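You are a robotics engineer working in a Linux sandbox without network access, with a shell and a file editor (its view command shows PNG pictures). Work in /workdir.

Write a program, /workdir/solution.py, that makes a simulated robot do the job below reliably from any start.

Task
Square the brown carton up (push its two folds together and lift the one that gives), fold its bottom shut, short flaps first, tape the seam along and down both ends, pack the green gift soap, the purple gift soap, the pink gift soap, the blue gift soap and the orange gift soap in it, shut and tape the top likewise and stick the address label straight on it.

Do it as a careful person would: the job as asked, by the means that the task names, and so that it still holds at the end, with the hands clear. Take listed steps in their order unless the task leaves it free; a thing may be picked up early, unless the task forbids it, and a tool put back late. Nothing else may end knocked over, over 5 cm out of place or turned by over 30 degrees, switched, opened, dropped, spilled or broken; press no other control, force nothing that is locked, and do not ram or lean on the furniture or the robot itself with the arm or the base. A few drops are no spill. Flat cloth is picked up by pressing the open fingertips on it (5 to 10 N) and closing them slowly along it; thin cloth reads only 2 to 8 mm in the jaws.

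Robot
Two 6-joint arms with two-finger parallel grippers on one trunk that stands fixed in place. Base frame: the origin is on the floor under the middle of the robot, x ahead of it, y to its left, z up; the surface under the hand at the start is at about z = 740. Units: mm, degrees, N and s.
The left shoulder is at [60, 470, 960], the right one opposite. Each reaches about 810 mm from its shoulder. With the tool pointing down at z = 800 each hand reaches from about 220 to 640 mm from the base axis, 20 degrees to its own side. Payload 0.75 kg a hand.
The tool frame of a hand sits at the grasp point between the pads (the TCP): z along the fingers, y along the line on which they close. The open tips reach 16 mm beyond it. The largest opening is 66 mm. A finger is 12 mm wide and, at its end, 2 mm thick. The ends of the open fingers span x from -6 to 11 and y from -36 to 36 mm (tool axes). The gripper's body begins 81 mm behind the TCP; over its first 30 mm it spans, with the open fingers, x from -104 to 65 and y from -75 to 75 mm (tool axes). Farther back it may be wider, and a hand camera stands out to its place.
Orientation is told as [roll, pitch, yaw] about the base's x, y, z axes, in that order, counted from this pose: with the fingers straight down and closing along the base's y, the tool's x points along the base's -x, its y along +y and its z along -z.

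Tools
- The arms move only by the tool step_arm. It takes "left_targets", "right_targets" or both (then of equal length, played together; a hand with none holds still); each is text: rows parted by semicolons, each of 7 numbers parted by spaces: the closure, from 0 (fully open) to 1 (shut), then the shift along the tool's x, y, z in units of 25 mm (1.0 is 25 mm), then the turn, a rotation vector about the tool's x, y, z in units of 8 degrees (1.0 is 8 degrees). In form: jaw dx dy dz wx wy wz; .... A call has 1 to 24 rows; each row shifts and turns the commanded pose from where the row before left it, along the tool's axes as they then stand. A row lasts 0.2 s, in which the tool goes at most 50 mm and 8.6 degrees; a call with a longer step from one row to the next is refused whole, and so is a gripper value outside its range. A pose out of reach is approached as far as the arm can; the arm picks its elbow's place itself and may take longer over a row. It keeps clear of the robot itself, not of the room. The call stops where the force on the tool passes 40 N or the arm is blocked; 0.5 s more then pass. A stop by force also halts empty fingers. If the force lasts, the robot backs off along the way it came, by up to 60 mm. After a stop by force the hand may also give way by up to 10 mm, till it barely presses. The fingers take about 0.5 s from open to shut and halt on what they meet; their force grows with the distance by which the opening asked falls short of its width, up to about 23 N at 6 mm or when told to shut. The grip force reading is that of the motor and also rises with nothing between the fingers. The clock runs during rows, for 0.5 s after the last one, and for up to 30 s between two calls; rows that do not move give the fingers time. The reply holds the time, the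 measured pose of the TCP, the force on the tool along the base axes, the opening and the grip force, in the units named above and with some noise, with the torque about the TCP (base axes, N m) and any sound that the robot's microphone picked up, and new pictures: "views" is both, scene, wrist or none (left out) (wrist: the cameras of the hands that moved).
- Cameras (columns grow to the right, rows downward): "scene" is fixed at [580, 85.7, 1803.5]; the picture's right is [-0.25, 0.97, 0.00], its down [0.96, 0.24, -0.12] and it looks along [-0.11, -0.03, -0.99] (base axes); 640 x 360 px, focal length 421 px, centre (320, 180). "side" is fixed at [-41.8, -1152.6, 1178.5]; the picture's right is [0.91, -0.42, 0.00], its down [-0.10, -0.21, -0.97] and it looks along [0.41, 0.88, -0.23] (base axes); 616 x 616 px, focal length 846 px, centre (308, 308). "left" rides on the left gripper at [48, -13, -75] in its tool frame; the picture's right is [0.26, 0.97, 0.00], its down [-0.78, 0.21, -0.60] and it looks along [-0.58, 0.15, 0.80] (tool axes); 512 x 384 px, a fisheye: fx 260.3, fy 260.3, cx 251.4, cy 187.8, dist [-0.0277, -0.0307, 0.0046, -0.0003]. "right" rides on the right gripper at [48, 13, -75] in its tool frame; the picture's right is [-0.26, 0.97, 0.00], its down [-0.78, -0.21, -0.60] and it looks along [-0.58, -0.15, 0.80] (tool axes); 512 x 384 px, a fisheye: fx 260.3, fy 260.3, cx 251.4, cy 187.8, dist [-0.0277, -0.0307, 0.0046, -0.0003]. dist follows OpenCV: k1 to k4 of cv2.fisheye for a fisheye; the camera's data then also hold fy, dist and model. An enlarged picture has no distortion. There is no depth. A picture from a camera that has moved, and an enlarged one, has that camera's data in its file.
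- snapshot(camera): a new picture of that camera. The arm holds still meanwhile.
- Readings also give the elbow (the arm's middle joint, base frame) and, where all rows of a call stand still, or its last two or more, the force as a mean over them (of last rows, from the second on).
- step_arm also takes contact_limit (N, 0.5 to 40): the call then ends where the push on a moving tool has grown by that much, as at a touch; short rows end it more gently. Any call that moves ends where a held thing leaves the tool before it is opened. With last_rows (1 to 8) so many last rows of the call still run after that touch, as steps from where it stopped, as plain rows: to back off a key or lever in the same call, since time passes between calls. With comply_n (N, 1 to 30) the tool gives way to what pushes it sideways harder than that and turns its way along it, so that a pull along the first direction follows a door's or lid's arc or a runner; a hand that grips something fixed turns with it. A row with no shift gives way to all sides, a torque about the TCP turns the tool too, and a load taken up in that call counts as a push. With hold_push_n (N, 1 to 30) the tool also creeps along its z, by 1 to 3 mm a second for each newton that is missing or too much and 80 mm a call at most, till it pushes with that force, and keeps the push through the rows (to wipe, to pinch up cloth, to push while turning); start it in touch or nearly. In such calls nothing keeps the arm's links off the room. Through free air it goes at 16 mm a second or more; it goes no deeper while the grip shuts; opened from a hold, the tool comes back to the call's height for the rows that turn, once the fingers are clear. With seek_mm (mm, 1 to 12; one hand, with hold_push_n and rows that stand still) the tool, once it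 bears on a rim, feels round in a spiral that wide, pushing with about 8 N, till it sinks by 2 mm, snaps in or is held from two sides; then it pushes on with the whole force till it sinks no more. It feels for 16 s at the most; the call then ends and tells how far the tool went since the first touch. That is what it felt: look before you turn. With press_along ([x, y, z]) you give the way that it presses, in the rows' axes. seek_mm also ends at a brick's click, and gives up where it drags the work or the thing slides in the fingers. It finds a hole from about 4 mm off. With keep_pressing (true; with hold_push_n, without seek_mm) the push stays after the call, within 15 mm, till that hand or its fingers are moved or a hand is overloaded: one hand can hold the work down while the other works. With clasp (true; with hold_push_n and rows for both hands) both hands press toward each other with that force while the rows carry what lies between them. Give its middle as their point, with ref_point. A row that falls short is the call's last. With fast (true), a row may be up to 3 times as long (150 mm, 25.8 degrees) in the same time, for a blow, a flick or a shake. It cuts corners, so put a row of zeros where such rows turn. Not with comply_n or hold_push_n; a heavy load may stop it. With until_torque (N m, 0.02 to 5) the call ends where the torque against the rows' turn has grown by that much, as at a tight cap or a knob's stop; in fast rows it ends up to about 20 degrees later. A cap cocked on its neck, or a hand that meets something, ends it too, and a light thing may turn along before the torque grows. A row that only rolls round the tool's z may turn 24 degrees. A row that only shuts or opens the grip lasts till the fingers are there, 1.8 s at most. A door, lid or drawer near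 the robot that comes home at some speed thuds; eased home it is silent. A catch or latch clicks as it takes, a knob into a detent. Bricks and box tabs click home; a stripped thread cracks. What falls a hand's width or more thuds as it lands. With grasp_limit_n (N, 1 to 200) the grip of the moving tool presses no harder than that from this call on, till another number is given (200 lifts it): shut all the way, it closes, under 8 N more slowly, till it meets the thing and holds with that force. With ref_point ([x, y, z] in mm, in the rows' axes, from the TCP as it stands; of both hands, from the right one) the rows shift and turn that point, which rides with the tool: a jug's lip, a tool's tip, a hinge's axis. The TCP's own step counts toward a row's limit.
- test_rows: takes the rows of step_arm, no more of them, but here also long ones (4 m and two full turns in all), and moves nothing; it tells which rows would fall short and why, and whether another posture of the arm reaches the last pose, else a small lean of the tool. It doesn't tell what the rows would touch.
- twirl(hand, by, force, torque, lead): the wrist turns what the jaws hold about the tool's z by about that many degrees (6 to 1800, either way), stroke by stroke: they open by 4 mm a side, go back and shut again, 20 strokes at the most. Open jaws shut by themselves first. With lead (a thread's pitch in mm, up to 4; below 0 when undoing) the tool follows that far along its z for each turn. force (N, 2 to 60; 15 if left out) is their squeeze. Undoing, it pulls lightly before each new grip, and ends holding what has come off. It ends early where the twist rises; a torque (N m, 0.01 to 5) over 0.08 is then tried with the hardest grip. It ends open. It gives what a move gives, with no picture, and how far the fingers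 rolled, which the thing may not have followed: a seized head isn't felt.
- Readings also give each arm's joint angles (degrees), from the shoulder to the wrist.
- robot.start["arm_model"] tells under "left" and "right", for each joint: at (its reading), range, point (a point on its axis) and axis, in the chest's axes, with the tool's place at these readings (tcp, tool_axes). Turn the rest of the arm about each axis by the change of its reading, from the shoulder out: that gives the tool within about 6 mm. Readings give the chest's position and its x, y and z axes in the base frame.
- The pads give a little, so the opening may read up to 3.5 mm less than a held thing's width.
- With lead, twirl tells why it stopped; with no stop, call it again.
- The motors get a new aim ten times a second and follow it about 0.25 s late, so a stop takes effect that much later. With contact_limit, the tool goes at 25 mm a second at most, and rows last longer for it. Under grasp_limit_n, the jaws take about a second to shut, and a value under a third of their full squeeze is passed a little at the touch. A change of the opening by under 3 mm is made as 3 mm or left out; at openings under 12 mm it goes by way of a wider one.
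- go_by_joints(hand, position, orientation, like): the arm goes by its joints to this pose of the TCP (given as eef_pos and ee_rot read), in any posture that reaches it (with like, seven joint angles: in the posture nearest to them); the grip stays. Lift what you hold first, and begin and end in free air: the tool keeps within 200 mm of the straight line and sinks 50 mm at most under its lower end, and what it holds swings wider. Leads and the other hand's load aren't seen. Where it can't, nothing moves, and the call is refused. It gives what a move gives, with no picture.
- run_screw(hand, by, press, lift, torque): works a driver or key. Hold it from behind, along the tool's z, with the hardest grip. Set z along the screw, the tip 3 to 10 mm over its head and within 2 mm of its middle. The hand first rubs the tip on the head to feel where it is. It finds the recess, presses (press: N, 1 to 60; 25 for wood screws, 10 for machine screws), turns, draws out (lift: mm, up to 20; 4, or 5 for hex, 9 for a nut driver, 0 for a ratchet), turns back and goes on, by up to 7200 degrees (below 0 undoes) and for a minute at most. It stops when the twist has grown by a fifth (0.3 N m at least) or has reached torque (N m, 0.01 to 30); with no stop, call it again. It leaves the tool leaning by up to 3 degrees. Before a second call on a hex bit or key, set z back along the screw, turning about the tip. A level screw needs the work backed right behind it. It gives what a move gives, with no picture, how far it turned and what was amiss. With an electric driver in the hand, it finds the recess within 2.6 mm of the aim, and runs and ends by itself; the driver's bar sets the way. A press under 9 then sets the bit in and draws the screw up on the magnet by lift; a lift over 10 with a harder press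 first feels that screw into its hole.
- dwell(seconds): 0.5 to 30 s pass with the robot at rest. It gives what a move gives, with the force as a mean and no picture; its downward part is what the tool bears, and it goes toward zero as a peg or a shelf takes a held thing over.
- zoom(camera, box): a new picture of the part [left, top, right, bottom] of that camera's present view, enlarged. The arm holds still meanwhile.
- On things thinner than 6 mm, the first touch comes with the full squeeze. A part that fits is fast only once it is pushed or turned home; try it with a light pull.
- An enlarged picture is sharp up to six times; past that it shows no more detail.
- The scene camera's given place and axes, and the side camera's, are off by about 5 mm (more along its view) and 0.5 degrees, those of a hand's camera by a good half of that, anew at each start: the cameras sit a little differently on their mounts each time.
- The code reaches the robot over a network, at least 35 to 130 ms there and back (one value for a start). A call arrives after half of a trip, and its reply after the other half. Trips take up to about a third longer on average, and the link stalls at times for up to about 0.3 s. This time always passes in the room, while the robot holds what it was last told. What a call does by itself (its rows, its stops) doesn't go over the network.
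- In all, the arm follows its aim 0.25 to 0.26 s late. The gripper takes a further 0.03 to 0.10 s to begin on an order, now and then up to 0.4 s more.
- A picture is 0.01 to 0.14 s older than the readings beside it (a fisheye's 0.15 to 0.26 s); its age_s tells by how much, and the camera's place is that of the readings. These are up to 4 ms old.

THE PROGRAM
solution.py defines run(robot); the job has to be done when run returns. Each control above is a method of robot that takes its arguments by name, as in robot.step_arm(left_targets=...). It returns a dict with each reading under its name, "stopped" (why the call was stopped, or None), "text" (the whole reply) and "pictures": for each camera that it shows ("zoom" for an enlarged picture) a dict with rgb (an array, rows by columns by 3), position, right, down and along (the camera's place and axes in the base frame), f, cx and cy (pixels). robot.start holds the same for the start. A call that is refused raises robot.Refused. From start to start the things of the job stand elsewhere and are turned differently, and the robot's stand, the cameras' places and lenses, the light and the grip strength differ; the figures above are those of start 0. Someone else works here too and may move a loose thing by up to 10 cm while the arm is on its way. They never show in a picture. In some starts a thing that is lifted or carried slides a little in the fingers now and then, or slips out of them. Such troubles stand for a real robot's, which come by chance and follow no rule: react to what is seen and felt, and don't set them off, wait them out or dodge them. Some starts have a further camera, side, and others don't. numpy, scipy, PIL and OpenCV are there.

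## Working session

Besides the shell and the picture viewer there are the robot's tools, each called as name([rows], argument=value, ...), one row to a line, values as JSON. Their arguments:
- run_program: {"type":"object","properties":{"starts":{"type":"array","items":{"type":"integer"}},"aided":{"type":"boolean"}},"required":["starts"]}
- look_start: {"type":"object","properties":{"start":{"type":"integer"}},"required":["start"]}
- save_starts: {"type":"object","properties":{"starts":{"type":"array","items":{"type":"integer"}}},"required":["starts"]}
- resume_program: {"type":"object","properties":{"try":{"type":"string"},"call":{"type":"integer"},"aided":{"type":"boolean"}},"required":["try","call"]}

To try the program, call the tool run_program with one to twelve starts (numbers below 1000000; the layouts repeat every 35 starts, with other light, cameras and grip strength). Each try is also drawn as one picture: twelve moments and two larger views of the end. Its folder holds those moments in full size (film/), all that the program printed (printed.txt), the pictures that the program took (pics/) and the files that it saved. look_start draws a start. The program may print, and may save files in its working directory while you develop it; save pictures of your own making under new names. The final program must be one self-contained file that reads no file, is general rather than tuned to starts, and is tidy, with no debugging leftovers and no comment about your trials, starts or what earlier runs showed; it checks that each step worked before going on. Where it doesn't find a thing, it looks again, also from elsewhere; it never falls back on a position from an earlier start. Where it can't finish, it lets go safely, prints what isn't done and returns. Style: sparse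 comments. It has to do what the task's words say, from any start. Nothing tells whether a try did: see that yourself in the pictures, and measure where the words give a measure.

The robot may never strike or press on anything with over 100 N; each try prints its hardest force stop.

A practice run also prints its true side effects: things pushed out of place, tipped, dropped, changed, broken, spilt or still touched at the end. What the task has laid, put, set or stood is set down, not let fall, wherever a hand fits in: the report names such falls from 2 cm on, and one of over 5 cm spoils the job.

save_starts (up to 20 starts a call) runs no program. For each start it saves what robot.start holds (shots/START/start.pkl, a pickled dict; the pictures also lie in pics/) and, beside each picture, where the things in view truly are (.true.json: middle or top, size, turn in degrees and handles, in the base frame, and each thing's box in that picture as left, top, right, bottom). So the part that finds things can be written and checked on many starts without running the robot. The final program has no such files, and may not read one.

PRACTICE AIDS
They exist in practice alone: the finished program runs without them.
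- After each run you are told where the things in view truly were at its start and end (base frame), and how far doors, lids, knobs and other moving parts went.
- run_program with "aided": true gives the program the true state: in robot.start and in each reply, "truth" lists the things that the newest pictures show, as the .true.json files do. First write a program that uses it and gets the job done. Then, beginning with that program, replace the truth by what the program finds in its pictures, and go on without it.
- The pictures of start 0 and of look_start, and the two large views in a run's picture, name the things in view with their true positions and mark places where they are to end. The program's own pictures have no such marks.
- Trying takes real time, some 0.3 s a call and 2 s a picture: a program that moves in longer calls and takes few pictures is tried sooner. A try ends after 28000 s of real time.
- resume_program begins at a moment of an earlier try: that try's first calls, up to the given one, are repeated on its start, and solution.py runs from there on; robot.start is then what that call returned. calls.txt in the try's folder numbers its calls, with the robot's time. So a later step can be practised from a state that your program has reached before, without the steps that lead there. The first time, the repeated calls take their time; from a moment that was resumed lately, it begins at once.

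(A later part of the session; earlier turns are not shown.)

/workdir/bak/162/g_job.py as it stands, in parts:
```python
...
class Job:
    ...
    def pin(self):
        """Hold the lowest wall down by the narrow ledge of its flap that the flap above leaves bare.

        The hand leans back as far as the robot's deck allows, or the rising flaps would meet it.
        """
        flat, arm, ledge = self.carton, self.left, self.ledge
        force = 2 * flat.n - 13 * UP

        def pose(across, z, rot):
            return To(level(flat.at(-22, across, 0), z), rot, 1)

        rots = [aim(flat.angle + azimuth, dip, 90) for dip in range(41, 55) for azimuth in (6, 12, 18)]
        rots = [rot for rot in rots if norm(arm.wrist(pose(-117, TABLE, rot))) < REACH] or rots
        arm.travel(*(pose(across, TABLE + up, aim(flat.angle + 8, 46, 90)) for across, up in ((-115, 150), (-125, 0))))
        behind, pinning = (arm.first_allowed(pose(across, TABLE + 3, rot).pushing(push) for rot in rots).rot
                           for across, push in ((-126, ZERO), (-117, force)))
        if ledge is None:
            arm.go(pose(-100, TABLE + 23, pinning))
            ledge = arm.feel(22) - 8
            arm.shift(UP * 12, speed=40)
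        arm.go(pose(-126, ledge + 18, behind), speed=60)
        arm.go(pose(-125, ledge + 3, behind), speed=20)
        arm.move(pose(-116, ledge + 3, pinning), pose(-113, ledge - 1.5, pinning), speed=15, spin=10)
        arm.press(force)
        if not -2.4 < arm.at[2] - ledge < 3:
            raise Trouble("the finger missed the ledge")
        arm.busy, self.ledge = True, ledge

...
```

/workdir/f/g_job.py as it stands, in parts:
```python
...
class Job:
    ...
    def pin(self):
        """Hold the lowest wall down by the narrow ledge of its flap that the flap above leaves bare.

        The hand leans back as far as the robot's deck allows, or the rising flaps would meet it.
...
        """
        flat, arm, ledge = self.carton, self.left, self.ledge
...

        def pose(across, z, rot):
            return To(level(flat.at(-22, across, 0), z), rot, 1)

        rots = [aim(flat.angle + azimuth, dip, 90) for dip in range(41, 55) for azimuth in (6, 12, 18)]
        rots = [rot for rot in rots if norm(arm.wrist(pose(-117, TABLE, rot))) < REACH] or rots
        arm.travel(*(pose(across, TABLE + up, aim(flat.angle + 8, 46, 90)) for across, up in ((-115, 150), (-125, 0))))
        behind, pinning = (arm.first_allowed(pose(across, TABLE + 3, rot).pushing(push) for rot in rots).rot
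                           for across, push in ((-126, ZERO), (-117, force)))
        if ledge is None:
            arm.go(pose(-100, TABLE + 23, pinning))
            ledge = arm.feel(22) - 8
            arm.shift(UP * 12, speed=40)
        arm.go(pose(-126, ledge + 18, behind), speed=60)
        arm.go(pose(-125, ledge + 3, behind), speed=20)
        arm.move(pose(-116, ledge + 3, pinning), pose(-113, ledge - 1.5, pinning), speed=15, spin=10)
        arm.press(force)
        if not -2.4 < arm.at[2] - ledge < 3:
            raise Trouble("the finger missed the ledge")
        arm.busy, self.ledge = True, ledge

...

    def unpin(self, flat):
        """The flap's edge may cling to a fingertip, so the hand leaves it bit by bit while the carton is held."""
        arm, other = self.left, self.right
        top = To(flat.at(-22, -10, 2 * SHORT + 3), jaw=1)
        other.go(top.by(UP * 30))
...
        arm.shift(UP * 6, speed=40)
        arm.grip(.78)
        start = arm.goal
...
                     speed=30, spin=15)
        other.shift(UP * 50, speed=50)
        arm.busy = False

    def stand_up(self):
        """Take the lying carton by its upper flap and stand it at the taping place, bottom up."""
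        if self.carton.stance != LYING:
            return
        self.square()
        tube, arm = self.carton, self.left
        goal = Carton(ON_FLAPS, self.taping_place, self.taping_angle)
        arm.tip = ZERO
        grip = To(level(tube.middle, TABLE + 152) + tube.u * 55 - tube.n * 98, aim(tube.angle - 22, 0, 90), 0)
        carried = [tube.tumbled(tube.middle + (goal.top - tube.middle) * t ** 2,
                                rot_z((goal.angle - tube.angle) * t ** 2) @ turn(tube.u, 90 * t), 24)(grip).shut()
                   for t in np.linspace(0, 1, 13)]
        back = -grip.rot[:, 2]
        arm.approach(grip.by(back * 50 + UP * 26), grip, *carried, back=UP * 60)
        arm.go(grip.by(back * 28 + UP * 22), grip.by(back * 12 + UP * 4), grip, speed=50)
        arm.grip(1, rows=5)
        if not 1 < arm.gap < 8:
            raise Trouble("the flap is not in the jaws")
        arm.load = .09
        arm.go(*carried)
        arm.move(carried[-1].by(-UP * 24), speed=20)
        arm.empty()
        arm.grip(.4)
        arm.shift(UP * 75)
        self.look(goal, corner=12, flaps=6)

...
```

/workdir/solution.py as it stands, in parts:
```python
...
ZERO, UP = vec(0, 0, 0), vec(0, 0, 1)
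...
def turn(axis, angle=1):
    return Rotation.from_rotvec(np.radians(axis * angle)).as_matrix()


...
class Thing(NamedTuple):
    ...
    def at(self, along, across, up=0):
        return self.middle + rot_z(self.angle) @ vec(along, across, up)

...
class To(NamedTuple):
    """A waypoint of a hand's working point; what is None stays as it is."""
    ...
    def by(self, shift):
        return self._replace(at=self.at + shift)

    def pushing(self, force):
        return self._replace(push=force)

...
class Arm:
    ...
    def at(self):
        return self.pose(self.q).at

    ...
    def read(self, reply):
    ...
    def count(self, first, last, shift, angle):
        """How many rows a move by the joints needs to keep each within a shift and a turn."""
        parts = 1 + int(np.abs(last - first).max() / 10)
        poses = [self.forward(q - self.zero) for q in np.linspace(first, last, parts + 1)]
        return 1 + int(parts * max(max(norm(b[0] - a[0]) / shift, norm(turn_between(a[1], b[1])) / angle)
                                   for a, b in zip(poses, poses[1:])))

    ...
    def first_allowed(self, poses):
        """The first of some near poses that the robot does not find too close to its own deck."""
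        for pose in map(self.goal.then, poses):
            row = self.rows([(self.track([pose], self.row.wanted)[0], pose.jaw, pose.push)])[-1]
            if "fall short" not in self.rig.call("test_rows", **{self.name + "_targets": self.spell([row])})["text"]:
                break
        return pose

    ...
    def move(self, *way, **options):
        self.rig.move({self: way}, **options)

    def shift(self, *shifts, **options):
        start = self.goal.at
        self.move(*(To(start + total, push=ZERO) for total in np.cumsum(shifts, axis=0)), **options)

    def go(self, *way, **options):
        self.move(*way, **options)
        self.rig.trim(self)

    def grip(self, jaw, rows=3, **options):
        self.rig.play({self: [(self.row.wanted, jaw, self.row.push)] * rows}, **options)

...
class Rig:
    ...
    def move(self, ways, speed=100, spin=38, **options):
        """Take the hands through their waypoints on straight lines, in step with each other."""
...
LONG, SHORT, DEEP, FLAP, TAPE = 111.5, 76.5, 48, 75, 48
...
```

run_program(starts=[220,149,216,142,184,219,146,133,211,198], aided=true)

```text
start 220: the program ran to its end; ended at 252 s after 156 calls; force stops 0; side effects: none; picture: runs/166_start220/film.png
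truly, at the start (base frame, mm): brown carton middle [453.0, -69.0, 742.0], turned -92.0 degrees; green gift soap middle [342.0, 292.0, 764.0], turned -90.0 degrees; brown carton inside top [413.0, -68.0, 818.0], turned -92.0 degrees; purple gift soap middle [336.0, 183.0, 764.0], turned -97.0 degrees; pink gift soap middle [427.0, 288.0, 764.0], turned -95.0 degrees; blue gift soap middle [421.0, 178.0, 764.0], turned -88.0 degrees; orange gift soap middle [509.0, 229.0, 764.0], turned -91.0 degrees; address label middle [366.0, -528.0, 824.0], turned -90.0 degrees; soap board middle [424.0, 233.0, 744.0], turned -93.0 degrees; brown carton left bottom flap middle [374.0, -31.0, 748.0], turned to 0.0 degrees (shut 90.0, open 0.0); brown carton left wall middle [454.0, -34.0, 748.0], turned to 2.0 degrees (shut 90.0, open 0.0); brown carton front bottom flap middle [369.0, -66.0, 742.0], turned to 0.0 degrees (shut 90.0, open 0.0); brown carton back bottom flap middle [364.0, -216.0, 751.0], turned to 0.0 degrees (shut 90.0, open 0.0); brown carton left top flap middle [534.0, -37.0, 748.0], turned to 0.0 degrees (shut 90.0, open 0.0); brown carton right bottom flap middle [366.0, -251.0, 744.0], turned to -0.0 degrees (shut 90.0, open 0.0); brown carton back wall middle [448.0, -219.0, 751.0], turned to 178.0 degrees (shut 90.0, open 0.0)
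truly, at the end (base frame, mm): brown carton middle [476.0, -25.0, 742.0], turned -90.0 degrees; green gift soap middle [342.0, 292.0, 764.0], turned -90.0 degrees; brown carton inside top [437.0, -24.0, 818.0], turned -90.0 degrees; purple gift soap middle [336.0, 183.0, 764.0], turned -97.0 degrees; pink gift soap middle [427.0, 288.0, 764.0], turned -95.0 degrees; blue gift soap middle [421.0, 178.0, 764.0], turned -88.0 degrees; orange gift soap middle [509.0, 229.0, 764.0], turned -91.0 degrees; address label middle [366.0, -528.0, 824.0], turned -90.0 degrees; label feeder middle [392.0, -528.0, 786.0], turned -90.0 degrees
truly, parts that move: brown carton left bottom flap turns from 90 (shut) to 0 (open) degrees: 0 at the start, 0 to 0.4 on the way, 0.4 at the end; brown carton left wall turns from 90 (shut) to 0 (open) degrees: 2 at the start, 2 to 135 on the way, 92.5 at the end; brown carton front bottom flap turns from 90 (shut) to 0 (open) degrees: 0 at the start, -3.4 to 0 on the way, 0 at the end; brown carton back bottom flap turns from 90 (shut) to 0 (open) degrees: 0 at the start, -0.6 to 0 on the way, -0.6 at the end; brown carton left top flap turns from 90 (shut) to 0 (open) degrees: 0 at the start, 0 to 0 on the way, 0 at the end; brown carton right bottom flap turns from 90 (shut) to 0 (open) degrees: -0 at the start, -0 to 6.9 on the way, 1.5 at the end; brown carton back wall turns from 90 (shut) to 0 (open) degrees: 178 at the start, 45 to 178 on the way, 87.5 at the end; brown carton right wall turns from 90 (shut) to 0 (open) degrees: 2 at the start, 2 to 135 on the way, 92.5 at the end

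start 149: the program ran to its end; ended at 279 s after 179 calls; force stops 0; side effects: none; picture: runs/166_start149/film.png
truly, at the start (base frame, mm): brown carton middle [451.0, 45.0, 742.0], turned -80.0 degrees; green gift soap middle [569.0, 422.0, 764.0], turned -177.0 degrees; brown carton inside top [412.0, 38.0, 818.0], turned -80.0 degrees; purple gift soap middle [459.0, 421.0, 764.0], turned 176.0 degrees; pink gift soap middle [569.0, 337.0, 764.0], turned 178.0 degrees; blue gift soap middle [459.0, 336.0, 764.0], turned -175.0 degrees; orange gift soap middle [514.0, 252.0, 764.0], turned -178.0 degrees; address label middle [423.0, -426.0, 824.0], turned -90.0 degrees; brown carton front bottom flap middle [369.0, 31.0, 742.0], turned to 0.0 degrees (shut 90.0, open 0.0); brown carton left bottom flap middle [366.0, 66.0, 748.0], turned to 0.0 degrees (shut 90.0, open 0.0); brown carton back bottom flap middle [394.0, -117.0, 751.0], turned to 0.0 degrees (shut 90.0, open 0.0); brown carton left wall middle [445.0, 80.0, 748.0], turned to 2.0 degrees (shut 90.0, open 0.0); brown carton back wall middle [477.0, -103.0, 751.0], turned to 178.0 degrees (shut 90.0, open 0.0); brown carton right bottom flap middle [404.0, -151.0, 744.0], turned to -0.0 degrees (shut 90.0, open 0.0); brown carton right wall middle [483.0, -137.0, 744.0], turned to 2.0 degrees (shut 90.0, open 0.0); brown carton left top flap middle [524.0, 94.0, 748.0], turned to 0.0 degrees (shut 90.0, open 0.0)
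truly, at the end (base frame, mm): brown carton middle [462.0, 70.0, 742.0], turned -89.0 degrees; green gift soap middle [569.0, 422.0, 764.0], turned -177.0 degrees; brown carton inside top [423.0, 70.0, 818.0], turned -89.0 degrees; purple gift soap middle [459.0, 421.0, 764.0], turned 176.0 degrees; pink gift soap middle [569.0, 337.0, 764.0], turned 178.0 degrees; blue gift soap middle [459.0, 336.0, 764.0], turned -175.0 degrees; orange gift soap middle [514.0, 252.0, 764.0], turned -178.0 degrees; address label middle [423.0, -426.0, 824.0], turned -90.0 degrees
truly, parts that move: brown carton front bottom flap turns from 90 (shut) to 0 (open) degrees: 0 at the start, -3.4 to 0.1 on the way, 0.1 at the end; brown carton left bottom flap turns from 90 (shut) to 0 (open) degrees: 0 at the start, -0.2 to 0.4 on the way, -0.2 at the end; brown carton back bottom flap turns from 90 (shut) to 0 (open) degrees: 0 at the start, -0.6 to 0 on the way, -0.6 at the end; brown carton left wall turns from 90 (shut) to 0 (open) degrees: 2 at the start, 2 to 135 on the way, 92.6 at the end; brown carton back wall turns from 90 (shut) to 0 (open) degrees: 178 at the start, 45 to 178 on the way, 87.4 at the end; brown carton right bottom flap turns from 90 (shut) to 0 (open) degrees: -0 at the start, -0 to 6.9 on the way, 1.5 at the end; brown carton right wall turns from 90 (shut) to 0 (open) degrees: 2 at the start, 2 to 135 on the way, 92.6 at the end; brown carton left top flap turns from 90 (shut) to 0 (open) degrees: 0 at the start, 0 to 0 on the way, 0 at the end

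start 216: the program ran to its end; ended at 250 s after 158 calls; force stops 0; side effects: none; picture: runs/166_start216/film.png
truly, at the start (base frame, mm): brown carton middle [459.0, 7.0, 742.0], turned -76.0 degrees; green gift soap middle [695.0, 394.0, 764.0], turned -171.0 degrees; brown carton inside top [420.0, -3.0, 818.0], turned -76.0 degrees; purple gift soap middle [585.0, 383.0, 764.0], turned -178.0 degrees; pink gift soap middle [704.0, 310.0, 764.0], turned -176.0 degrees; blue gift soap middle [594.0, 298.0, 764.0], turned -169.0 degrees; orange gift soap middle [658.0, 219.0, 764.0], turned -172.0 degrees; address label middle [417.0, -476.0, 824.0], turned -91.0 degrees; brown carton back bottom flap middle [414.0, -159.0, 751.0], turned to 0.0 degrees (shut 90.0, open 0.0); brown carton front bottom flap middle [377.0, -14.0, 742.0], turned to 0.0 degrees (shut 90.0, open 0.0); brown carton left bottom flap middle [373.0, 21.0, 748.0], turned to 0.0 degrees (shut 90.0, open 0.0); brown carton right bottom flap middle [427.0, -192.0, 744.0], turned to -0.0 degrees (shut 90.0, open 0.0); brown carton back wall middle [496.0, -138.0, 751.0], turned to 178.0 degrees (shut 90.0, open 0.0); brown carton left wall middle [450.0, 41.0, 748.0], turned to 2.0 degrees (shut 90.0, open 0.0); brown carton right wall middle [504.0, -172.0, 744.0], turned to 2.0 degrees (shut 90.0, open 0.0); brown carton back top flap middle [577.0, -117.0, 751.0], turned to 0.0 degrees (shut 90.0, open 0.0)
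truly, at the end (base frame, mm): brown carton middle [483.0, 16.0, 742.0], turned -89.0 degrees; green gift soap middle [695.0, 394.0, 764.0], turned -171.0 degrees; brown carton inside top [443.0, 15.0, 818.0], turned -89.0 degrees; purple gift soap middle [585.0, 383.0, 764.0], turned -178.0 degrees; pink gift soap middle [704.0, 310.0, 764.0], turned -176.0 degrees; blue gift soap middle [594.0, 298.0, 764.0], turned -169.0 degrees; orange gift soap middle [658.0, 219.0, 764.0], turned -172.0 degrees; address label middle [417.0, -476.0, 824.0], turned -91.0 degrees; label feeder middle [443.0, -477.0, 786.0], turned -91.0 degrees
truly, parts that move: brown carton back bottom flap turns from 90 (shut) to 0 (open) degrees: 0 at the start, -0.6 to 0 on the way, -0.6 at the end; brown carton front bottom flap turns from 90 (shut) to 0 (open) degrees: 0 at the start, -4.3 to 0 on the way, 0 at the end; brown carton left bottom flap turns from 90 (shut) to 0 (open) degrees: 0 at the start, 0 to 0.4 on the way, 0.4 at the end; brown carton right bottom flap turns from 90 (shut) to 0 (open) degrees: -0 at the start, -0 to 8.1 on the way, 1.5 at the end; brown carton back wall turns from 90 (shut) to 0 (open) degrees: 178 at the start, 45 to 178 on the way, 87.4 at the end; brown carton left wall turns from 90 (shut) to 0 (open) degrees: 2 at the start, 2 to 135 on the way, 92.6 at the end; brown carton right wall turns from 90 (shut) to 0 (open) degrees: 2 at the start, 2 to 135 on the way, 92.6 at the end; brown carton back top flap turns from 90 (shut) to 0 (open) degrees: 0 at the start, 0 to 0 on the way, 0 at the end

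start 142: the program ran to its end; ended at 253 s after 152 calls; force stops 0; side effects: none; picture: runs/166_start142/film.png
truly, at the start (base frame, mm): brown carton middle [445.0, 84.0, 742.0], turned -113.0 degrees; green gift soap middle [425.0, 422.0, 764.0], turned -81.0 degrees; brown carton inside top [409.0, 99.0, 818.0], turned -113.0 degrees; purple gift soap middle [437.0, 312.0, 764.0], turned -88.0 degrees; pink gift soap middle [510.0, 431.0, 764.0], turned -86.0 degrees; blue gift soap middle [522.0, 322.0, 764.0], turned -79.0 degrees; orange gift soap middle [600.0, 385.0, 764.0], turned -82.0 degrees; address label middle [410.0, -429.0, 824.0], turned -92.0 degrees; brown carton back bottom flap middle [309.0, -21.0, 751.0], turned to 0.0 degrees (shut 90.0, open 0.0); brown carton back wall middle [386.0, -54.0, 751.0], turned to 178.0 degrees (shut 90.0, open 0.0); brown carton right bottom flap middle [299.0, -55.0, 744.0], turned to -0.0 degrees (shut 90.0, open 0.0); brown carton back top flap middle [463.0, -87.0, 751.0], turned to 0.0 degrees (shut 90.0, open 0.0); brown carton front bottom flap middle [368.0, 117.0, 742.0], turned to 0.0 degrees (shut 90.0, open 0.0); brown carton left bottom flap middle [386.0, 147.0, 748.0], turned to 0.0 degrees (shut 90.0, open 0.0); brown carton left wall middle [459.0, 116.0, 748.0], turned to 2.0 degrees (shut 90.0, open 0.0); brown carton front top flap middle [522.0, 51.0, 742.0], turned to 0.0 degrees (shut 90.0, open 0.0)
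truly, at the end (base frame, mm): brown carton middle [477.0, 76.0, 742.0], turned -89.0 degrees; green gift soap middle [425.0, 422.0, 764.0], turned -81.0 degrees; brown carton inside top [437.0, 75.0, 818.0], turned -89.0 degrees; purple gift soap middle [437.0, 312.0, 764.0], turned -88.0 degrees; pink gift soap middle [510.0, 431.0, 764.0], turned -86.0 degrees; blue gift soap middle [522.0, 322.0, 764.0], turned -79.0 degrees; orange gift soap middle [600.0, 385.0, 764.0], turned -82.0 degrees; address label middle [410.0, -429.0, 824.0], turned -92.0 degrees
truly, parts that move: brown carton back bottom flap turns from 90 (shut) to 0 (open) degrees: 0 at the start, -0.6 to 0 on the way, -0.5 at the end; brown carton back wall turns from 90 (shut) to 0 (open) degrees: 178 at the start, 45 to 178 on the way, 87.5 at the end; brown carton right bottom flap turns from 90 (shut) to 0 (open) degrees: -0 at the start, -0 to 6.4 on the way, 1.5 at the end; brown carton back top flap turns from 90 (shut) to 0 (open) degrees: 0 at the start, 0 to 0 on the way, 0 at the end; brown carton front bottom flap turns from 90 (shut) to 0 (open) degrees: 0 at the start, -3 to 0.1 on the way, 0 at the end; brown carton left bottom flap turns from 90 (shut) to 0 (open) degrees: 0 at the start, 0 to 0.4 on the way, 0.4 at the end; brown carton left wall turns from 90 (shut) to 0 (open) degrees: 2 at the start, 2 to 135 on the way, 92.5 at the end; brown carton front top flap turns from 90 (shut) to 0 (open) degrees: 0 at the start, 0 to 1.3 on the way, 1.3 at the end

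start 184: the program ran to its end; ended at 278 s after 179 calls; force stops 0; side effects: none; picture: runs/166_start184/film.png
truly, at the start (base frame, mm): brown carton middle [451.0, 45.0, 742.0], turned -80.0 degrees; green gift soap middle [569.0, 422.0, 764.0], turned -177.0 degrees; brown carton inside top [412.0, 38.0, 818.0], turned -80.0 degrees; purple gift soap middle [459.0, 422.0, 764.0], turned 176.0 degrees; pink gift soap middle [569.0, 337.0, 764.0], turned 178.0 degrees; blue gift soap middle [459.0, 337.0, 764.0], turned -175.0 degrees; orange gift soap middle [514.0, 252.0, 764.0], turned -178.0 degrees; address label middle [423.0, -426.0, 824.0], turned -90.0 degrees; brown carton front bottom flap middle [369.0, 31.0, 742.0], turned to 0.0 degrees (shut 90.0, open 0.0); brown carton left bottom flap middle [366.0, 66.0, 748.0], turned to 0.0 degrees (shut 90.0, open 0.0); brown carton back bottom flap middle [394.0, -117.0, 751.0], turned to 0.0 degrees (shut 90.0, open 0.0); brown carton left wall middle [445.0, 80.0, 748.0], turned to 2.0 degrees (shut 90.0, open 0.0); brown carton back wall middle [477.0, -102.0, 751.0], turned to 178.0 degrees (shut 90.0, open 0.0); brown carton right bottom flap middle [404.0, -151.0, 744.0], turned to -0.0 degrees (shut 90.0, open 0.0); brown carton left top flap middle [524.0, 94.0, 748.0], turned to 0.0 degrees (shut 90.0, open 0.0); brown carton front top flap middle [534.0, 60.0, 742.0], turned to 0.0 degrees (shut 90.0, open 0.0)
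truly, at the end (base frame, mm): brown carton middle [465.0, 64.0, 742.0], turned -90.0 degrees; green gift soap middle [569.0, 422.0, 764.0], turned -177.0 degrees; brown carton inside top [425.0, 64.0, 818.0], turned -90.0 degrees; purple gift soap middle [459.0, 422.0, 764.0], turned 176.0 degrees; pink gift soap middle [569.0, 337.0, 764.0], turned 178.0 degrees; blue gift soap middle [459.0, 337.0, 764.0], turned -175.0 degrees; orange gift soap middle [514.0, 252.0, 764.0], turned -178.0 degrees; address label middle [423.0, -426.0, 824.0], turned -90.0 degrees
truly, parts that move: brown carton front bottom flap turns from 90 (shut) to 0 (open) degrees: 0 at the start, 0 to 3.3 on the way, 0 at the end; brown carton left bottom flap turns from 90 (shut) to 0 (open) degrees: 0 at the start, 0 to 1.3 on the way, 1.3 at the end; brown carton back bottom flap turns from 90 (shut) to 0 (open) degrees: 0 at the start, -1.6 to 0 on the way, -1.3 at the end; brown carton left wall turns from 90 (shut) to 0 (open) degrees: 2 at the start, 2 to 134.9 on the way, 81.7 at the end; brown carton back wall turns from 90 (shut) to 0 (open) degrees: 178 at the start, 45.1 to 178 on the way, 98.3 at the end; brown carton right bottom flap turns from 90 (shut) to 0 (open) degrees: -0 at the start, -0.5 to 3.9 on the way, 0.7 at the end; brown carton left top flap turns from 90 (shut) to 0 (open) degrees: 0 at the start, 0 to 0 on the way, 0 at the end; brown carton front top flap turns from 90 (shut) to 0 (open) degrees: 0 at the start, 0 to 0 on the way, 0 at the end

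start 219: the program ran to its end; ended at 282 s after 180 calls; force stops 0; side effects: none; picture: runs/166_start219/film.png
truly, at the start (base frame, mm): brown carton middle [451.0, 45.0, 742.0], turned -80.0 degrees; green gift soap middle [569.0, 422.0, 764.0], turned -177.0 degrees; brown carton inside top [412.0, 38.0, 818.0], turned -80.0 degrees; purple gift soap middle [459.0, 421.0, 764.0], turned 176.0 degrees; pink gift soap middle [569.0, 337.0, 764.0], turned 178.0 degrees; blue gift soap middle [459.0, 336.0, 764.0], turned -175.0 degrees; orange gift soap middle [514.0, 252.0, 764.0], turned -178.0 degrees; address label middle [423.0, -426.0, 824.0], turned -90.0 degrees; brown carton front bottom flap middle [369.0, 31.0, 742.0], turned to 0.0 degrees (shut 90.0, open 0.0); brown carton back bottom flap middle [394.0, -117.0, 751.0], turned to 0.0 degrees (shut 90.0, open 0.0); brown carton left bottom flap middle [366.0, 66.0, 748.0], turned to 0.0 degrees (shut 90.0, open 0.0); brown carton back wall middle [477.0, -103.0, 751.0], turned to 178.0 degrees (shut 90.0, open 0.0); brown carton left wall middle [445.0, 80.0, 748.0], turned to 2.0 degrees (shut 90.0, open 0.0); brown carton front top flap middle [534.0, 60.0, 742.0], turned to 0.0 degrees (shut 90.0, open 0.0); brown carton back top flap middle [560.0, -88.0, 751.0], turned to 0.0 degrees (shut 90.0, open 0.0); brown carton left top flap middle [524.0, 94.0, 748.0], turned to 0.0 degrees (shut 90.0, open 0.0)
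truly, at the end (base frame, mm): brown carton middle [465.0, 66.0, 742.0], turned -90.0 degrees; green gift soap middle [569.0, 422.0, 764.0], turned -177.0 degrees; brown carton inside top [425.0, 66.0, 818.0], turned -90.0 degrees; purple gift soap middle [459.0, 421.0, 764.0], turned 176.0 degrees; pink gift soap middle [569.0, 337.0, 764.0], turned 178.0 degrees; blue gift soap middle [459.0, 336.0, 764.0], turned -175.0 degrees; orange gift soap middle [514.0, 252.0, 764.0], turned -178.0 degrees; address label middle [423.0, -426.0, 824.0], turned -90.0 degrees
truly, parts that move: brown carton front bottom flap turns from 90 (shut) to 0 (open) degrees: 0 at the start, 0 to 3 on the way, 0 at the end; brown carton back bottom flap turns from 90 (shut) to 0 (open) degrees: 0 at the start, -1.5 to 0 on the way, -1.3 at the end; brown carton left bottom flap turns from 90 (shut) to 0 (open) degrees: 0 at the start, 0 to 0.9 on the way, 0.8 at the end; brown carton back wall turns from 90 (shut) to 0 (open) degrees: 178 at the start, 45.4 to 178 on the way, 100 at the end; brown carton left wall turns from 90 (shut) to 0 (open) degrees: 2 at the start, 2 to 134.6 on the way, 80 at the end; brown carton front top flap turns from 90 (shut) to 0 (open) degrees: 0 at the start, 0 to 0 on the way, 0 at the end; brown carton back top flap turns from 90 (shut) to 0 (open) degrees: 0 at the start, 0 to 0 on the way, 0 at the end; brown carton left top flap turns from 90 (shut) to 0 (open) degrees: 0 at the start, 0 to 0 on the way, 0 at the end

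start 146: the program ran to its end; ended at 256 s after 163 calls; force stops 1, the hardest at 40 N; side effects: none; picture: runs/166_start146/film.png
truly, at the start (base frame, mm): brown carton middle [459.0, 7.0, 742.0], turned -76.0 degrees; green gift soap middle [695.0, 394.0, 764.0], turned -171.0 degrees; brown carton inside top [420.0, -3.0, 818.0], turned -76.0 degrees; purple gift soap middle [585.0, 383.0, 764.0], turned -178.0 degrees; pink gift soap middle [704.0, 310.0, 764.0], turned -176.0 degrees; blue gift soap middle [594.0, 298.0, 764.0], turned -169.0 degrees; orange gift soap middle [658.0, 219.0, 764.0], turned -172.0 degrees; address label middle [417.0, -476.0, 824.0], turned -91.0 degrees; brown carton left bottom flap middle [373.0, 21.0, 748.0], turned to 0.0 degrees (shut 90.0, open 0.0); brown carton front bottom flap middle [377.0, -14.0, 742.0], turned to 0.0 degrees (shut 90.0, open 0.0); brown carton back bottom flap middle [414.0, -159.0, 751.0], turned to 0.0 degrees (shut 90.0, open 0.0); brown carton right bottom flap middle [427.0, -192.0, 744.0], turned to -0.0 degrees (shut 90.0, open 0.0); brown carton left wall middle [450.0, 41.0, 748.0], turned to 2.0 degrees (shut 90.0, open 0.0); brown carton back wall middle [496.0, -138.0, 751.0], turned to 178.0 degrees (shut 90.0, open 0.0); brown carton right wall middle [504.0, -172.0, 744.0], turned to 2.0 degrees (shut 90.0, open 0.0); brown carton left top flap middle [527.0, 61.0, 748.0], turned to 0.0 degrees (shut 90.0, open 0.0)
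truly, at the end (base frame, mm): brown carton middle [447.0, 26.0, 742.0], turned -88.0 degrees; green gift soap middle [695.0, 394.0, 764.0], turned -171.0 degrees; brown carton inside top [407.0, 25.0, 818.0], turned -88.0 degrees; purple gift soap middle [585.0, 383.0, 764.0], turned -178.0 degrees; pink gift soap middle [704.0, 310.0, 764.0], turned -176.0 degrees; blue gift soap middle [594.0, 298.0, 764.0], turned -169.0 degrees; orange gift soap middle [658.0, 219.0, 764.0], turned -172.0 degrees; address label middle [417.0, -476.0, 824.0], turned -91.0 degrees; label feeder middle [443.0, -477.0, 786.0], turned -91.0 degrees
truly, parts that move: brown carton left bottom flap turns from 90 (shut) to 0 (open) degrees: 0 at the start, 0 to 0.4 on the way, 0.4 at the end; brown carton front bottom flap turns from 90 (shut) to 0 (open) degrees: 0 at the start, -4.5 to 13.8 on the way, 0.3 at the end; brown carton back bottom flap turns from 90 (shut) to 0 (open) degrees: 0 at the start, -1.2 to 0 on the way, -1.2 at the end; brown carton right bottom flap turns from 90 (shut) to 0 (open) degrees: -0 at the start, -0.1 to 8.4 on the way, 0.4 at the end; brown carton left wall turns from 90 (shut) to 0 (open) degrees: 2 at the start, 2 to 135 on the way, 92.5 at the end; brown carton back wall turns from 90 (shut) to 0 (open) degrees: 178 at the start, 45 to 178 on the way, 87.5 at the end; brown carton right wall turns from 90 (shut) to 0 (open) degrees: 2 at the start, 2 to 135 on the way, 92.5 at the end; brown carton left top flap turns from 90 (shut) to 0 (open) degrees: 0 at the start, 0 to 0 on the way, 0 at the end

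start 133: the program ran to its end; ended at 262 s after 161 calls; force stops 0; side effects: none; picture: runs/166_start133/film.png
truly, at the start (base frame, mm): brown carton middle [466.0, -43.0, 742.0], turned -102.0 degrees; green gift soap middle [588.0, 173.0, 764.0], turned 80.0 degrees; brown carton inside top [427.0, -34.0, 818.0], turned -102.0 degrees; purple gift soap middle [613.0, 280.0, 764.0], turned 73.0 degrees; pink gift soap middle [505.0, 192.0, 764.0], turned 75.0 degrees; blue gift soap middle [531.0, 300.0, 764.0], turned 82.0 degrees; orange gift soap middle [435.0, 266.0, 764.0], turned 79.0 degrees; address label middle [438.0, -535.0, 824.0], turned -87.0 degrees; brown carton back bottom flap middle [352.0, -171.0, 751.0], turned to 0.0 degrees (shut 90.0, open 0.0); brown carton right bottom flap middle [348.0, -206.0, 744.0], turned to -0.0 degrees (shut 90.0, open 0.0); brown carton back wall middle [434.0, -189.0, 751.0], turned to 178.0 degrees (shut 90.0, open 0.0); brown carton front bottom flap middle [384.0, -25.0, 742.0], turned to 0.0 degrees (shut 90.0, open 0.0); brown carton left bottom flap middle [396.0, 9.0, 748.0], turned to 0.0 degrees (shut 90.0, open 0.0); brown carton left wall middle [474.0, -8.0, 748.0], turned to 2.0 degrees (shut 90.0, open 0.0); brown carton back top flap middle [516.0, -207.0, 751.0], turned to 0.0 degrees (shut 90.0, open 0.0); brown carton front top flap middle [548.0, -61.0, 742.0], turned to 0.0 degrees (shut 90.0, open 0.0)
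truly, at the end (base frame, mm): brown carton middle [477.0, -23.0, 742.0], turned -89.0 degrees; green gift soap middle [588.0, 173.0, 764.0], turned 80.0 degrees; brown carton inside top [438.0, -24.0, 818.0], turned -89.0 degrees; purple gift soap middle [613.0, 280.0, 764.0], turned 73.0 degrees; pink gift soap middle [505.0, 192.0, 764.0], turned 75.0 degrees; blue gift soap middle [531.0, 300.0, 764.0], turned 82.0 degrees; orange gift soap middle [435.0, 266.0, 764.0], turned 79.0 degrees; address label middle [438.0, -535.0, 824.0], turned -87.0 degrees; label feeder middle [464.0, -533.0, 786.0], turned -87.0 degrees
truly, parts that move: brown carton back bottom flap turns from 90 (shut) to 0 (open) degrees: 0 at the start, -0.6 to 0 on the way, -0.6 at the end; brown carton right bottom flap turns from 90 (shut) to 0 (open) degrees: -0 at the start, -0 to 5.9 on the way, 1.5 at the end; brown carton back wall turns from 90 (shut) to 0 (open) degrees: 178 at the start, 45 to 178 on the way, 87.3 at the end; brown carton front bottom flap turns from 90 (shut) to 0 (open) degrees: 0 at the start, -2.6 to 0 on the way, 0 at the end; brown carton left bottom flap turns from 90 (shut) to 0 (open) degrees: 0 at the start, 0 to 0.4 on the way, 0.3 at the end; brown carton left wall turns from 90 (shut) to 0 (open) degrees: 2 at the start, 2 to 135 on the way, 92.7 at the end; brown carton back top flap turns from 90 (shut) to 0 (open) degrees: 0 at the start, 0 to 0 on the way, 0 at the end; brown carton front top flap turns from 90 (shut) to 0 (open) degrees: 0 at the start, 0 to 1.2 on the way, 1.2 at the end

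start 211: the program ran to its end; ended at 260 s after 167 calls; force stops 1, the hardest at 40 N; side effects: none; picture: runs/166_start211/film.png
truly, at the start (base frame, mm): brown carton middle [351.0, 13.0, 742.0], turned -88.0 degrees; green gift soap middle [484.0, 169.0, 764.0], turned 5.0 degrees; brown carton inside top [311.0, 12.0, 818.0], turned -88.0 degrees; purple gift soap middle [594.0, 173.0, 764.0], turned -2.0 degrees; pink gift soap middle [481.0, 254.0, 764.0], turned 0.0 degrees; blue gift soap middle [591.0, 258.0, 764.0], turned 7.0 degrees; orange gift soap middle [533.0, 341.0, 764.0], turned 4.0 degrees; address label middle [325.0, -515.0, 824.0], turned -91.0 degrees; brown carton back wall middle [355.0, -137.0, 751.0], turned to 178.0 degrees (shut 90.0, open 0.0); brown carton left wall middle [350.0, 48.0, 748.0], turned to 2.0 degrees (shut 90.0, open 0.0); brown carton back bottom flap middle [271.0, -139.0, 751.0], turned to 0.0 degrees (shut 90.0, open 0.0); brown carton front bottom flap middle [267.0, 10.0, 742.0], turned to 0.0 degrees (shut 90.0, open 0.0); brown carton back top flap middle [439.0, -135.0, 751.0], turned to 0.0 degrees (shut 90.0, open 0.0); brown carton left bottom flap middle [270.0, 46.0, 748.0], turned to 0.0 degrees (shut 90.0, open 0.0); brown carton right wall middle [356.0, -173.0, 744.0], turned to 2.0 degrees (shut 90.0, open 0.0); brown carton front top flap middle [435.0, 15.0, 742.0], turned to 0.0 degrees (shut 90.0, open 0.0)
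truly, at the end (base frame, mm): brown carton middle [442.0, -34.0, 742.0], turned -100.0 degrees; green gift soap middle [484.0, 169.0, 764.0], turned 5.0 degrees; brown carton inside top [403.0, -27.0, 818.0], turned -100.0 degrees; purple gift soap middle [594.0, 173.0, 764.0], turned -2.0 degrees; pink gift soap middle [481.0, 254.0, 764.0], turned 0.0 degrees; blue gift soap middle [591.0, 258.0, 764.0], turned 7.0 degrees; orange gift soap middle [533.0, 341.0, 764.0], turned 4.0 degrees; address label middle [325.0, -515.0, 824.0], turned -91.0 degrees; label feeder middle [351.0, -515.0, 786.0], turned -91.0 degrees; tape board middle [406.0, -451.0, 744.0], turned -91.0 degrees
truly, parts that move: brown carton back wall turns from 90 (shut) to 0 (open) degrees: 178 at the start, 45 to 178 on the way, 87.5 at the end; brown carton left wall turns from 90 (shut) to 0 (open) degrees: 2 at the start, 2 to 135 on the way, 92.5 at the end; brown carton back bottom flap turns from 90 (shut) to 0 (open) degrees: 0 at the start, -1.2 to 0 on the way, -1.2 at the end; brown carton front bottom flap turns from 90 (shut) to 0 (open) degrees: 0 at the start, -5.2 to 13.8 on the way, 0 at the end; brown carton back top flap turns from 90 (shut) to 0 (open) degrees: 0 at the start, 0 to 0 on the way, 0 at the end; brown carton left bottom flap turns from 90 (shut) to 0 (open) degrees: 0 at the start, 0 to 0.4 on the way, 0.3 at the end; brown carton right wall turns from 90 (shut) to 0 (open) degrees: 2 at the start, 2 to 135 on the way, 92.5 at the end; brown carton front top flap turns from 90 (shut) to 0 (open) degrees: 0 at the start, 0 to 0.3 on the way, 0.3 at the end

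start 198: the program ran to its end; ended at 236 s after 150 calls; force stops 0; side effects: none; picture: runs/166_start198/film.png
truly, at the start (base frame, mm): brown carton middle [462.0, 94.0, 742.0], turned -92.0 degrees; green gift soap middle [341.0, 414.0, 764.0], turned -78.0 degrees; brown carton inside top [422.0, 95.0, 818.0], turned -92.0 degrees; purple gift soap middle [358.0, 305.0, 764.0], turned -85.0 degrees; pink gift soap middle [425.0, 427.0, 764.0], turned -83.0 degrees; blue gift soap middle [442.0, 318.0, 764.0], turned -76.0 degrees; orange gift soap middle [518.0, 385.0, 764.0], turned -79.0 degrees; address label middle [364.0, -382.0, 824.0], turned -91.0 degrees; brown carton back bottom flap middle [372.0, -53.0, 751.0], turned to 0.0 degrees (shut 90.0, open 0.0); brown carton front bottom flap middle [378.0, 97.0, 742.0], turned to 0.0 degrees (shut 90.0, open 0.0); brown carton back wall middle [456.0, -56.0, 751.0], turned to 178.0 degrees (shut 90.0, open 0.0); brown carton left bottom flap middle [383.0, 132.0, 748.0], turned to 0.0 degrees (shut 90.0, open 0.0); soap board middle [434.0, 372.0, 744.0], turned -81.0 degrees; brown carton left wall middle [463.0, 129.0, 748.0], turned to 2.0 degrees (shut 90.0, open 0.0); brown carton back top flap middle [540.0, -59.0, 751.0], turned to 0.0 degrees (shut 90.0, open 0.0); brown carton front top flap middle [545.0, 91.0, 742.0], turned to 0.0 degrees (shut 90.0, open 0.0)
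truly, at the end (base frame, mm): brown carton middle [445.0, 69.0, 742.0], turned -102.0 degrees; green gift soap middle [341.0, 414.0, 764.0], turned -78.0 degrees; brown carton inside top [407.0, 78.0, 818.0], turned -102.0 degrees; purple gift soap middle [358.0, 305.0, 764.0], turned -85.0 degrees; pink gift soap middle [425.0, 427.0, 764.0], turned -83.0 degrees; blue gift soap middle [442.0, 318.0, 764.0], turned -76.0 degrees; orange gift soap middle [518.0, 385.0, 764.0], turned -79.0 degrees; address label middle [364.0, -382.0, 824.0], turned -91.0 degrees
truly, parts that move: brown carton back bottom flap turns from 90 (shut) to 0 (open) degrees: 0 at the start, -0.5 to 0 on the way, -0.5 at the end; brown carton front bottom flap turns from 90 (shut) to 0 (open) degrees: 0 at the start, -5.9 to 13.3 on the way, 1.9 at the end; brown carton back wall turns from 90 (shut) to 0 (open) degrees: 178 at the start, 45 to 178 on the way, 87.3 at the end; brown carton left bottom flap turns from 90 (shut) to 0 (open) degrees: 0 at the start, -0.2 to 0.4 on the way, 0.3 at the end; brown carton left wall turns from 90 (shut) to 0 (open) degrees: 2 at the start, 2 to 135 on the way, 92.7 at the end; brown carton back top flap turns from 90 (shut) to 0 (open) degrees: 0 at the start, 0 to 0 on the way, 0 at the end; brown carton front top flap turns from 90 (shut) to 0 (open) degrees: 0 at the start, 0 to 4.7 on the way, 0.8 at the end; brown carton left top flap turns from 90 (shut) to 0 (open) degrees: 0 at the start, 0 to 0.1 on the way, 0.1 at the end
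```

```bash
cd /workdir; for s in 220 149 216 142 184 219 146 133 211 198; do echo == $s; sed -n '/ lift dip/,$p' runs/166_start$s/log.txt | grep -v "NOTE\|felt\|FORCE r\|DONE" | sed -E 's#/-?[0-9]+,-?[0-9]+##g' | cut -c1-130 | head -30; done
```

```text
== 220
#129 lift dip42 12/4.7 11/4.9 12/4.9 12/4.9 12/5.0 12/4.8 11/4.8 12/4.8 12/4.8 12/4.8 13/4.7
#137 un out [ -26. -132.   14.] lag [ 1.  1. -1.] [  6. -17.  -9.]
#138 un done [ -26. -132.   14.] lag [ 1.  1. -1.] [  5. -16.  -9.]
#156 look lying [479 -22   0  92   0   0   0   0] moved [4 6 1] true-est [-3.4 -3.2  0.2] w92 b[2 0 0 -1] t[? ? ? 0]
== 149
#152 lift dip41 11/5.7 12/5.9 12/5.9 11/5.9 12/5.9 11/5.9 12/5.9 11/5.9 12/5.9 11/5.9 13/5.7
#160 un out [ -22. -128.   15.] lag [-1. -0. -2.] [  3. -12.  -9.]
#161 un done [ -22. -128.   15.] lag [-1. -0. -2.] [  4. -12. -10.]
#179 look lying [475  64   0  94   0   0   0   0] moved [ 1 -1  0] true-est [-12.6   4.5   0.3] w93 b[2 -0 0 -1] t[? ? ? 0]
== 216
#133 lift dip42 14/5.8 13/5.8 14/5.8 13/5.8 13/5.8 13/5.8 14/5.8 14/5.8 13/5.8 14/5.8 13/5.8
#139 un out [ -24. -129.   14.] lag [ 1. -2.  1.] [  5. -16. -10.]
#140 un done [ -24. -129.   14.] lag [ 1. -2.  1.] [  4. -15.  -9.]
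#158 look lying [477  18   1  92   0   0   0   0] moved [2 3 1] true-est [ 5.6 -2.2  0.2] w93 b[2 0 0 -1] t[? ? ? 0]
== 142
#127 lift dip41 11/5.0 12/5.0 11/5.0 11/5.0 11/5.0 11/5.0 12/5.0 11/5.0 11/5.0 12/5.3 11/5.0
#133 un out [ -23. -130.   15.] lag [ 0. -0. -1.] [  4. -12.  -9.]
#134 un done [ -23. -130.   15.] lag [ 0. -0. -1.] [  4. -12. -10.]
#152 look lying [476  72   0  93   0   0   0   0] moved [4 5 1] true-est [0.8 2.5 0.2] w? b[2 0 0 -0] t[? 0 ? 0]
== 184
#152 lift dip41 10/3.6 12/3.5 12/3.5 13/3.5 13/3.5 13/3.5 12/3.5 12/3.5 13/3.5 12/3.5 12/3.5
#160 un out [ -22. -129.   11.] lag [ 0. -2.  1.] [  4. -11.  -9.]
#161 un done [ -22. -129.   11.] lag [ 0. -2.  1.] [  3. -11.  -9.]
#179 look lying [475  59   0  83   0   0   0   0] moved [-1 -2  0] true-est [-9.9  2.9 -0.2] w? b[1 1 0 -1] t[? 0 ? 0]
== 219
#153 lift dip42 15/3.7 18/3.5 17/3.5 18/3.5 16/3.5 17/3.5 15/3.5 16/3.5 16/3.5 16/3.5 16/3.5
#161 un out [ -24. -130.   13.] lag [ 1. -0. -1.] [  3. -11.  -9.]
#162 un done [ -24. -130.   13.] lag [ 1. -0. -1.] [  4. -12.  -9.]
#180 look lying [476  63   0  81   0   0   0   0] moved [0 0 0] true-est [-10.6   2.3  -0.3] w? b[? 1 0 -1] t[? 0 0 0]
== 146
#133 lift dip43 13/5.6 15/5.4 15/5.4 15/5.4 14/5.4 14/5.4 15/5.4 15/5.4 15/5.4 15/5.4 16/5.7
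#140 un out [ -16. -117.   15.] lag [ -6. -14.  -1.] [ 10. -18. -11.]
#141 un yaw -14 12 [ -15. -121.   14.] lag [ -8. -10.   0.] [  5. -14. -10.]
#142 un yaw 8 6 [ -25. -126.   18.] lag [ 3. -5. -4.] [ 2. 13.  5.]
#143 un done [ -20. -126.   15.] lag [-3. -6. -1.] [  5. -19. -10.]
#145 un up [ -18. -126.   18.] lag [ -4. -11.  -1.] [  8. -12. -10.]
#147 un up [ -16. -127.   28.] lag [ -6. -10.   4.] [ 10. -19. -15.]
#149 FORCE l 29 [ 10. -21. -18.] [ 76.  51.  77. -58.  59.  24.] ['square', 'unpin']
#149 un up [ -15. -128.   39.] lag [-8. -9. 10.] [ 10. -21. -18.]
#151 FORCE l 37 [ 11. -27. -23.] [ 76.  50.  77. -57.  60.  23.] ['square', 'unpin']
#151 un up [ -13. -130.   45.] lag [-10.  -7.  18.] [ 11. -27. -23.]
#153 STOP stopped in row 3 (left hand): the force on the tool passed its limit at 40 N (th
#153 FORCE l 1 [-0.  1. -0.] [ 76.  50.  77. -57.  60.  22.] ['square', 'unpin']
#153 TROUBLE stopped in row 3 (left hand): the force on the tool passed its limit at 40 N (the readings are from after the stop); 
#155 w94 b[1 0 12 -0] t[-0 ? ? 0]
Trying again: stopped in row 3 (left hand): the force on the tool passed its limit at 40 N (the readings are from after the stop);
#163 look lying [442  30   2  92  12   0  -1 -25] moved [-32  15   1] true-est [ 4.3 -2.9  0.1] w92 b[0 0 0 -1] t[? ? ? 0]
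== 133
#134 lift dip44 5/7.9 6/7.9 6/7.9 7/7.9 6/7.9 6/7.9 7/7.9 6/7.9 6/7.9 6/7.9 5/7.9
#142 un out [ -26. -130.   17.] lag [-0. -0. -0.] [  4. -18.  -9.]
#143 un done [ -26. -130.   17.] lag [-0. -0. -0.] [  6. -17.  -9.]
#161 look lying [476 -25   1  93   0   0   0   0] moved [4 6 2] true-est [1.4 1.5 0.2] w? b[2 0 0 -1] t[? 0 ? 0]
== 211
#136 lift dip45 19/4.8 20/4.8 20/4.8 20/4.8 20/4.8 21/4.8 20/4.8 20/4.8 19/4.8 21/4.8 21/4.9
#144 un out [ -20. -116.   15.] lag [ -5. -16.  -1.] [ 11. -20. -12.]
#145 un yaw -14 13 [ -21. -125.   14.] lag [-5. -7. -0.] [  4. -16. -10.]
#146 un yaw 8 4 [ -34. -133.   18.] lag [ 8.  2. -4.] [-0. 13.  4.]
#147 un done [ -24. -128.   14.] lag [-1. -3. -0.] [  5. -21. -10.]
#149 un up [ -23. -129.   16.] lag [-3. -9. -0.] [  8. -22. -12.]
#151 FORCE l 28 [  8. -22. -16.] [ 78.  56.  67. -53.  62.  24.] ['square', 'unpin']
#151 un up [ -22. -131.   27.] lag [-3. -7.  5.] [  8. -22. -16.]
#153 FORCE l 30 [  8. -24. -16.] [ 79.  55.  67. -52.  62.  24.] ['square', 'unpin']
#153 un up [ -23. -133.   39.] lag [-3. -4.  9.] [  8. -24. -16.]
#155 FORCE l 34 [  8. -25. -21.] [ 79.  54.  67. -52.  63.  22.] ['square', 'unpin']
#155 un up [ -21. -135.   45.] lag [-5. -3. 17.] [  8. -25. -21.]
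#157 STOP stopped in row 3 (left hand): the force on the tool passed its limit at 40 N (th
#157 FORCE l 2 [ 0. -1. -2.] [ 79.  54.  67. -51.  64.  22.] ['square', 'unpin']
#157 TROUBLE stopped in row 3 (left hand): the force on the tool passed its limit at 40 N (the readings are from after the stop); 
#159 w105 b[-1 ? 12 -1] t[-0 ? ? 0]
Trying again: stopped in row 3 (left hand): the force on the tool passed its limit at 40 N (the readings are from after the stop);
#167 look lying [442 -14  -9  89   4  -3   3  20] moved [-20  -3  -8] true-est [  1.1 -14.9  -0. ] w92 b[-1 0 0 -1] t[? ? ? 0]
== 198
#122 lift dip42 17/4.8 20/4.7 18/4.7 19/4.7 20/4.7 19/4.7 20/4.8 19/4.8 19/4.8 20/4.8 21/4.8
#130 un out [ -17. -121.   15.] lag [-7. -9. -1.] [  9. -11. -11.]
#131 un yaw -14 13 [ -20. -128.   12.] lag [-3. -3.  1.] [  3. -10. -11.]
#132 un done [ -32. -134.   15.] lag [ 9.  3. -2.] [1. 4. 4.]
#134 un up [ -30. -135.   18.] lag [ 7. -1. -2.] [  8. -16. -14.]
#138 un up [ -24. -138.   41.] lag [1. 2. 6.] [  6. -15. -18.]
#150 look lying [455  71 -12  91   0   0   0   0] moved [-21 -40 -11] true-est [-10.8   0.8   0. ] w? b[? 0 2 -0] t[? 0 1 0]
```

```bash
cd /workdir; python3 - <<'E'
p='f/g_job.py'; s=open(p).read()
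a=s.index("    def unpin(self, flat):"); b=s.index("    def stand_up(self):")
new='''    def unpin(self, flat):
        """The flap's edge may cling to a fingertip, so the hand leaves it bit by bit while the carton is held."""
        arm, other = self.left, self.right
        top = To(flat.at(-22, -10, 2 * SHORT + 3), jaw=1)
        other.go(top.by(UP * 30))
        other.move(top.pushing(2 * flat.u - 6 * UP), speed=30)
        arm.shift(UP * 6, speed=40)
        arm.grip(.78)
        start = arm.goal
        for back, up in ((14, 2), (19, 18), (20, 34), (20, 50), (21, 66), (30, 115)):
            away = start.at - flat.n * back + UP * up
            arm.move(arm.first_allowed(To(away, turn(flat.u, steeper) @ start.rot) for steeper in range(0, 13, 3)),
                     speed=30, spin=15)
        other.shift(UP * 50, speed=50)
        arm.busy = False

'''
s=s[:a]+new+s[b:]
assert s.count("force = 2 * flat.n - 13 * UP")==1
s=s.replace("force = 2 * flat.n - 13 * UP","force = 2 * flat.n - 8.5 * UP")
old="""        The hand leans back as far as the robot's deck allows, or the rising flaps would meet it.
"""
assert s.count(old)==1
s=s.replace(old,old+"        It presses lightly, so that the thin fingertip does not dig into the card.\n")
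open(p,'w').write(s)
E
cat f/*.py > solution.py; python3 -m py_compile solution.py; python3 -m pyflakes solution.py 2>&1 | head; wc -l solution.py; grep -n "Dev\.\|open(\|pickle\|truth" solution.py | head; mkdir -p bak/167; cp f/*.py solution.py bak/167/
```

```text
python3.13: No module named pyflakes
2056 solution.py
```

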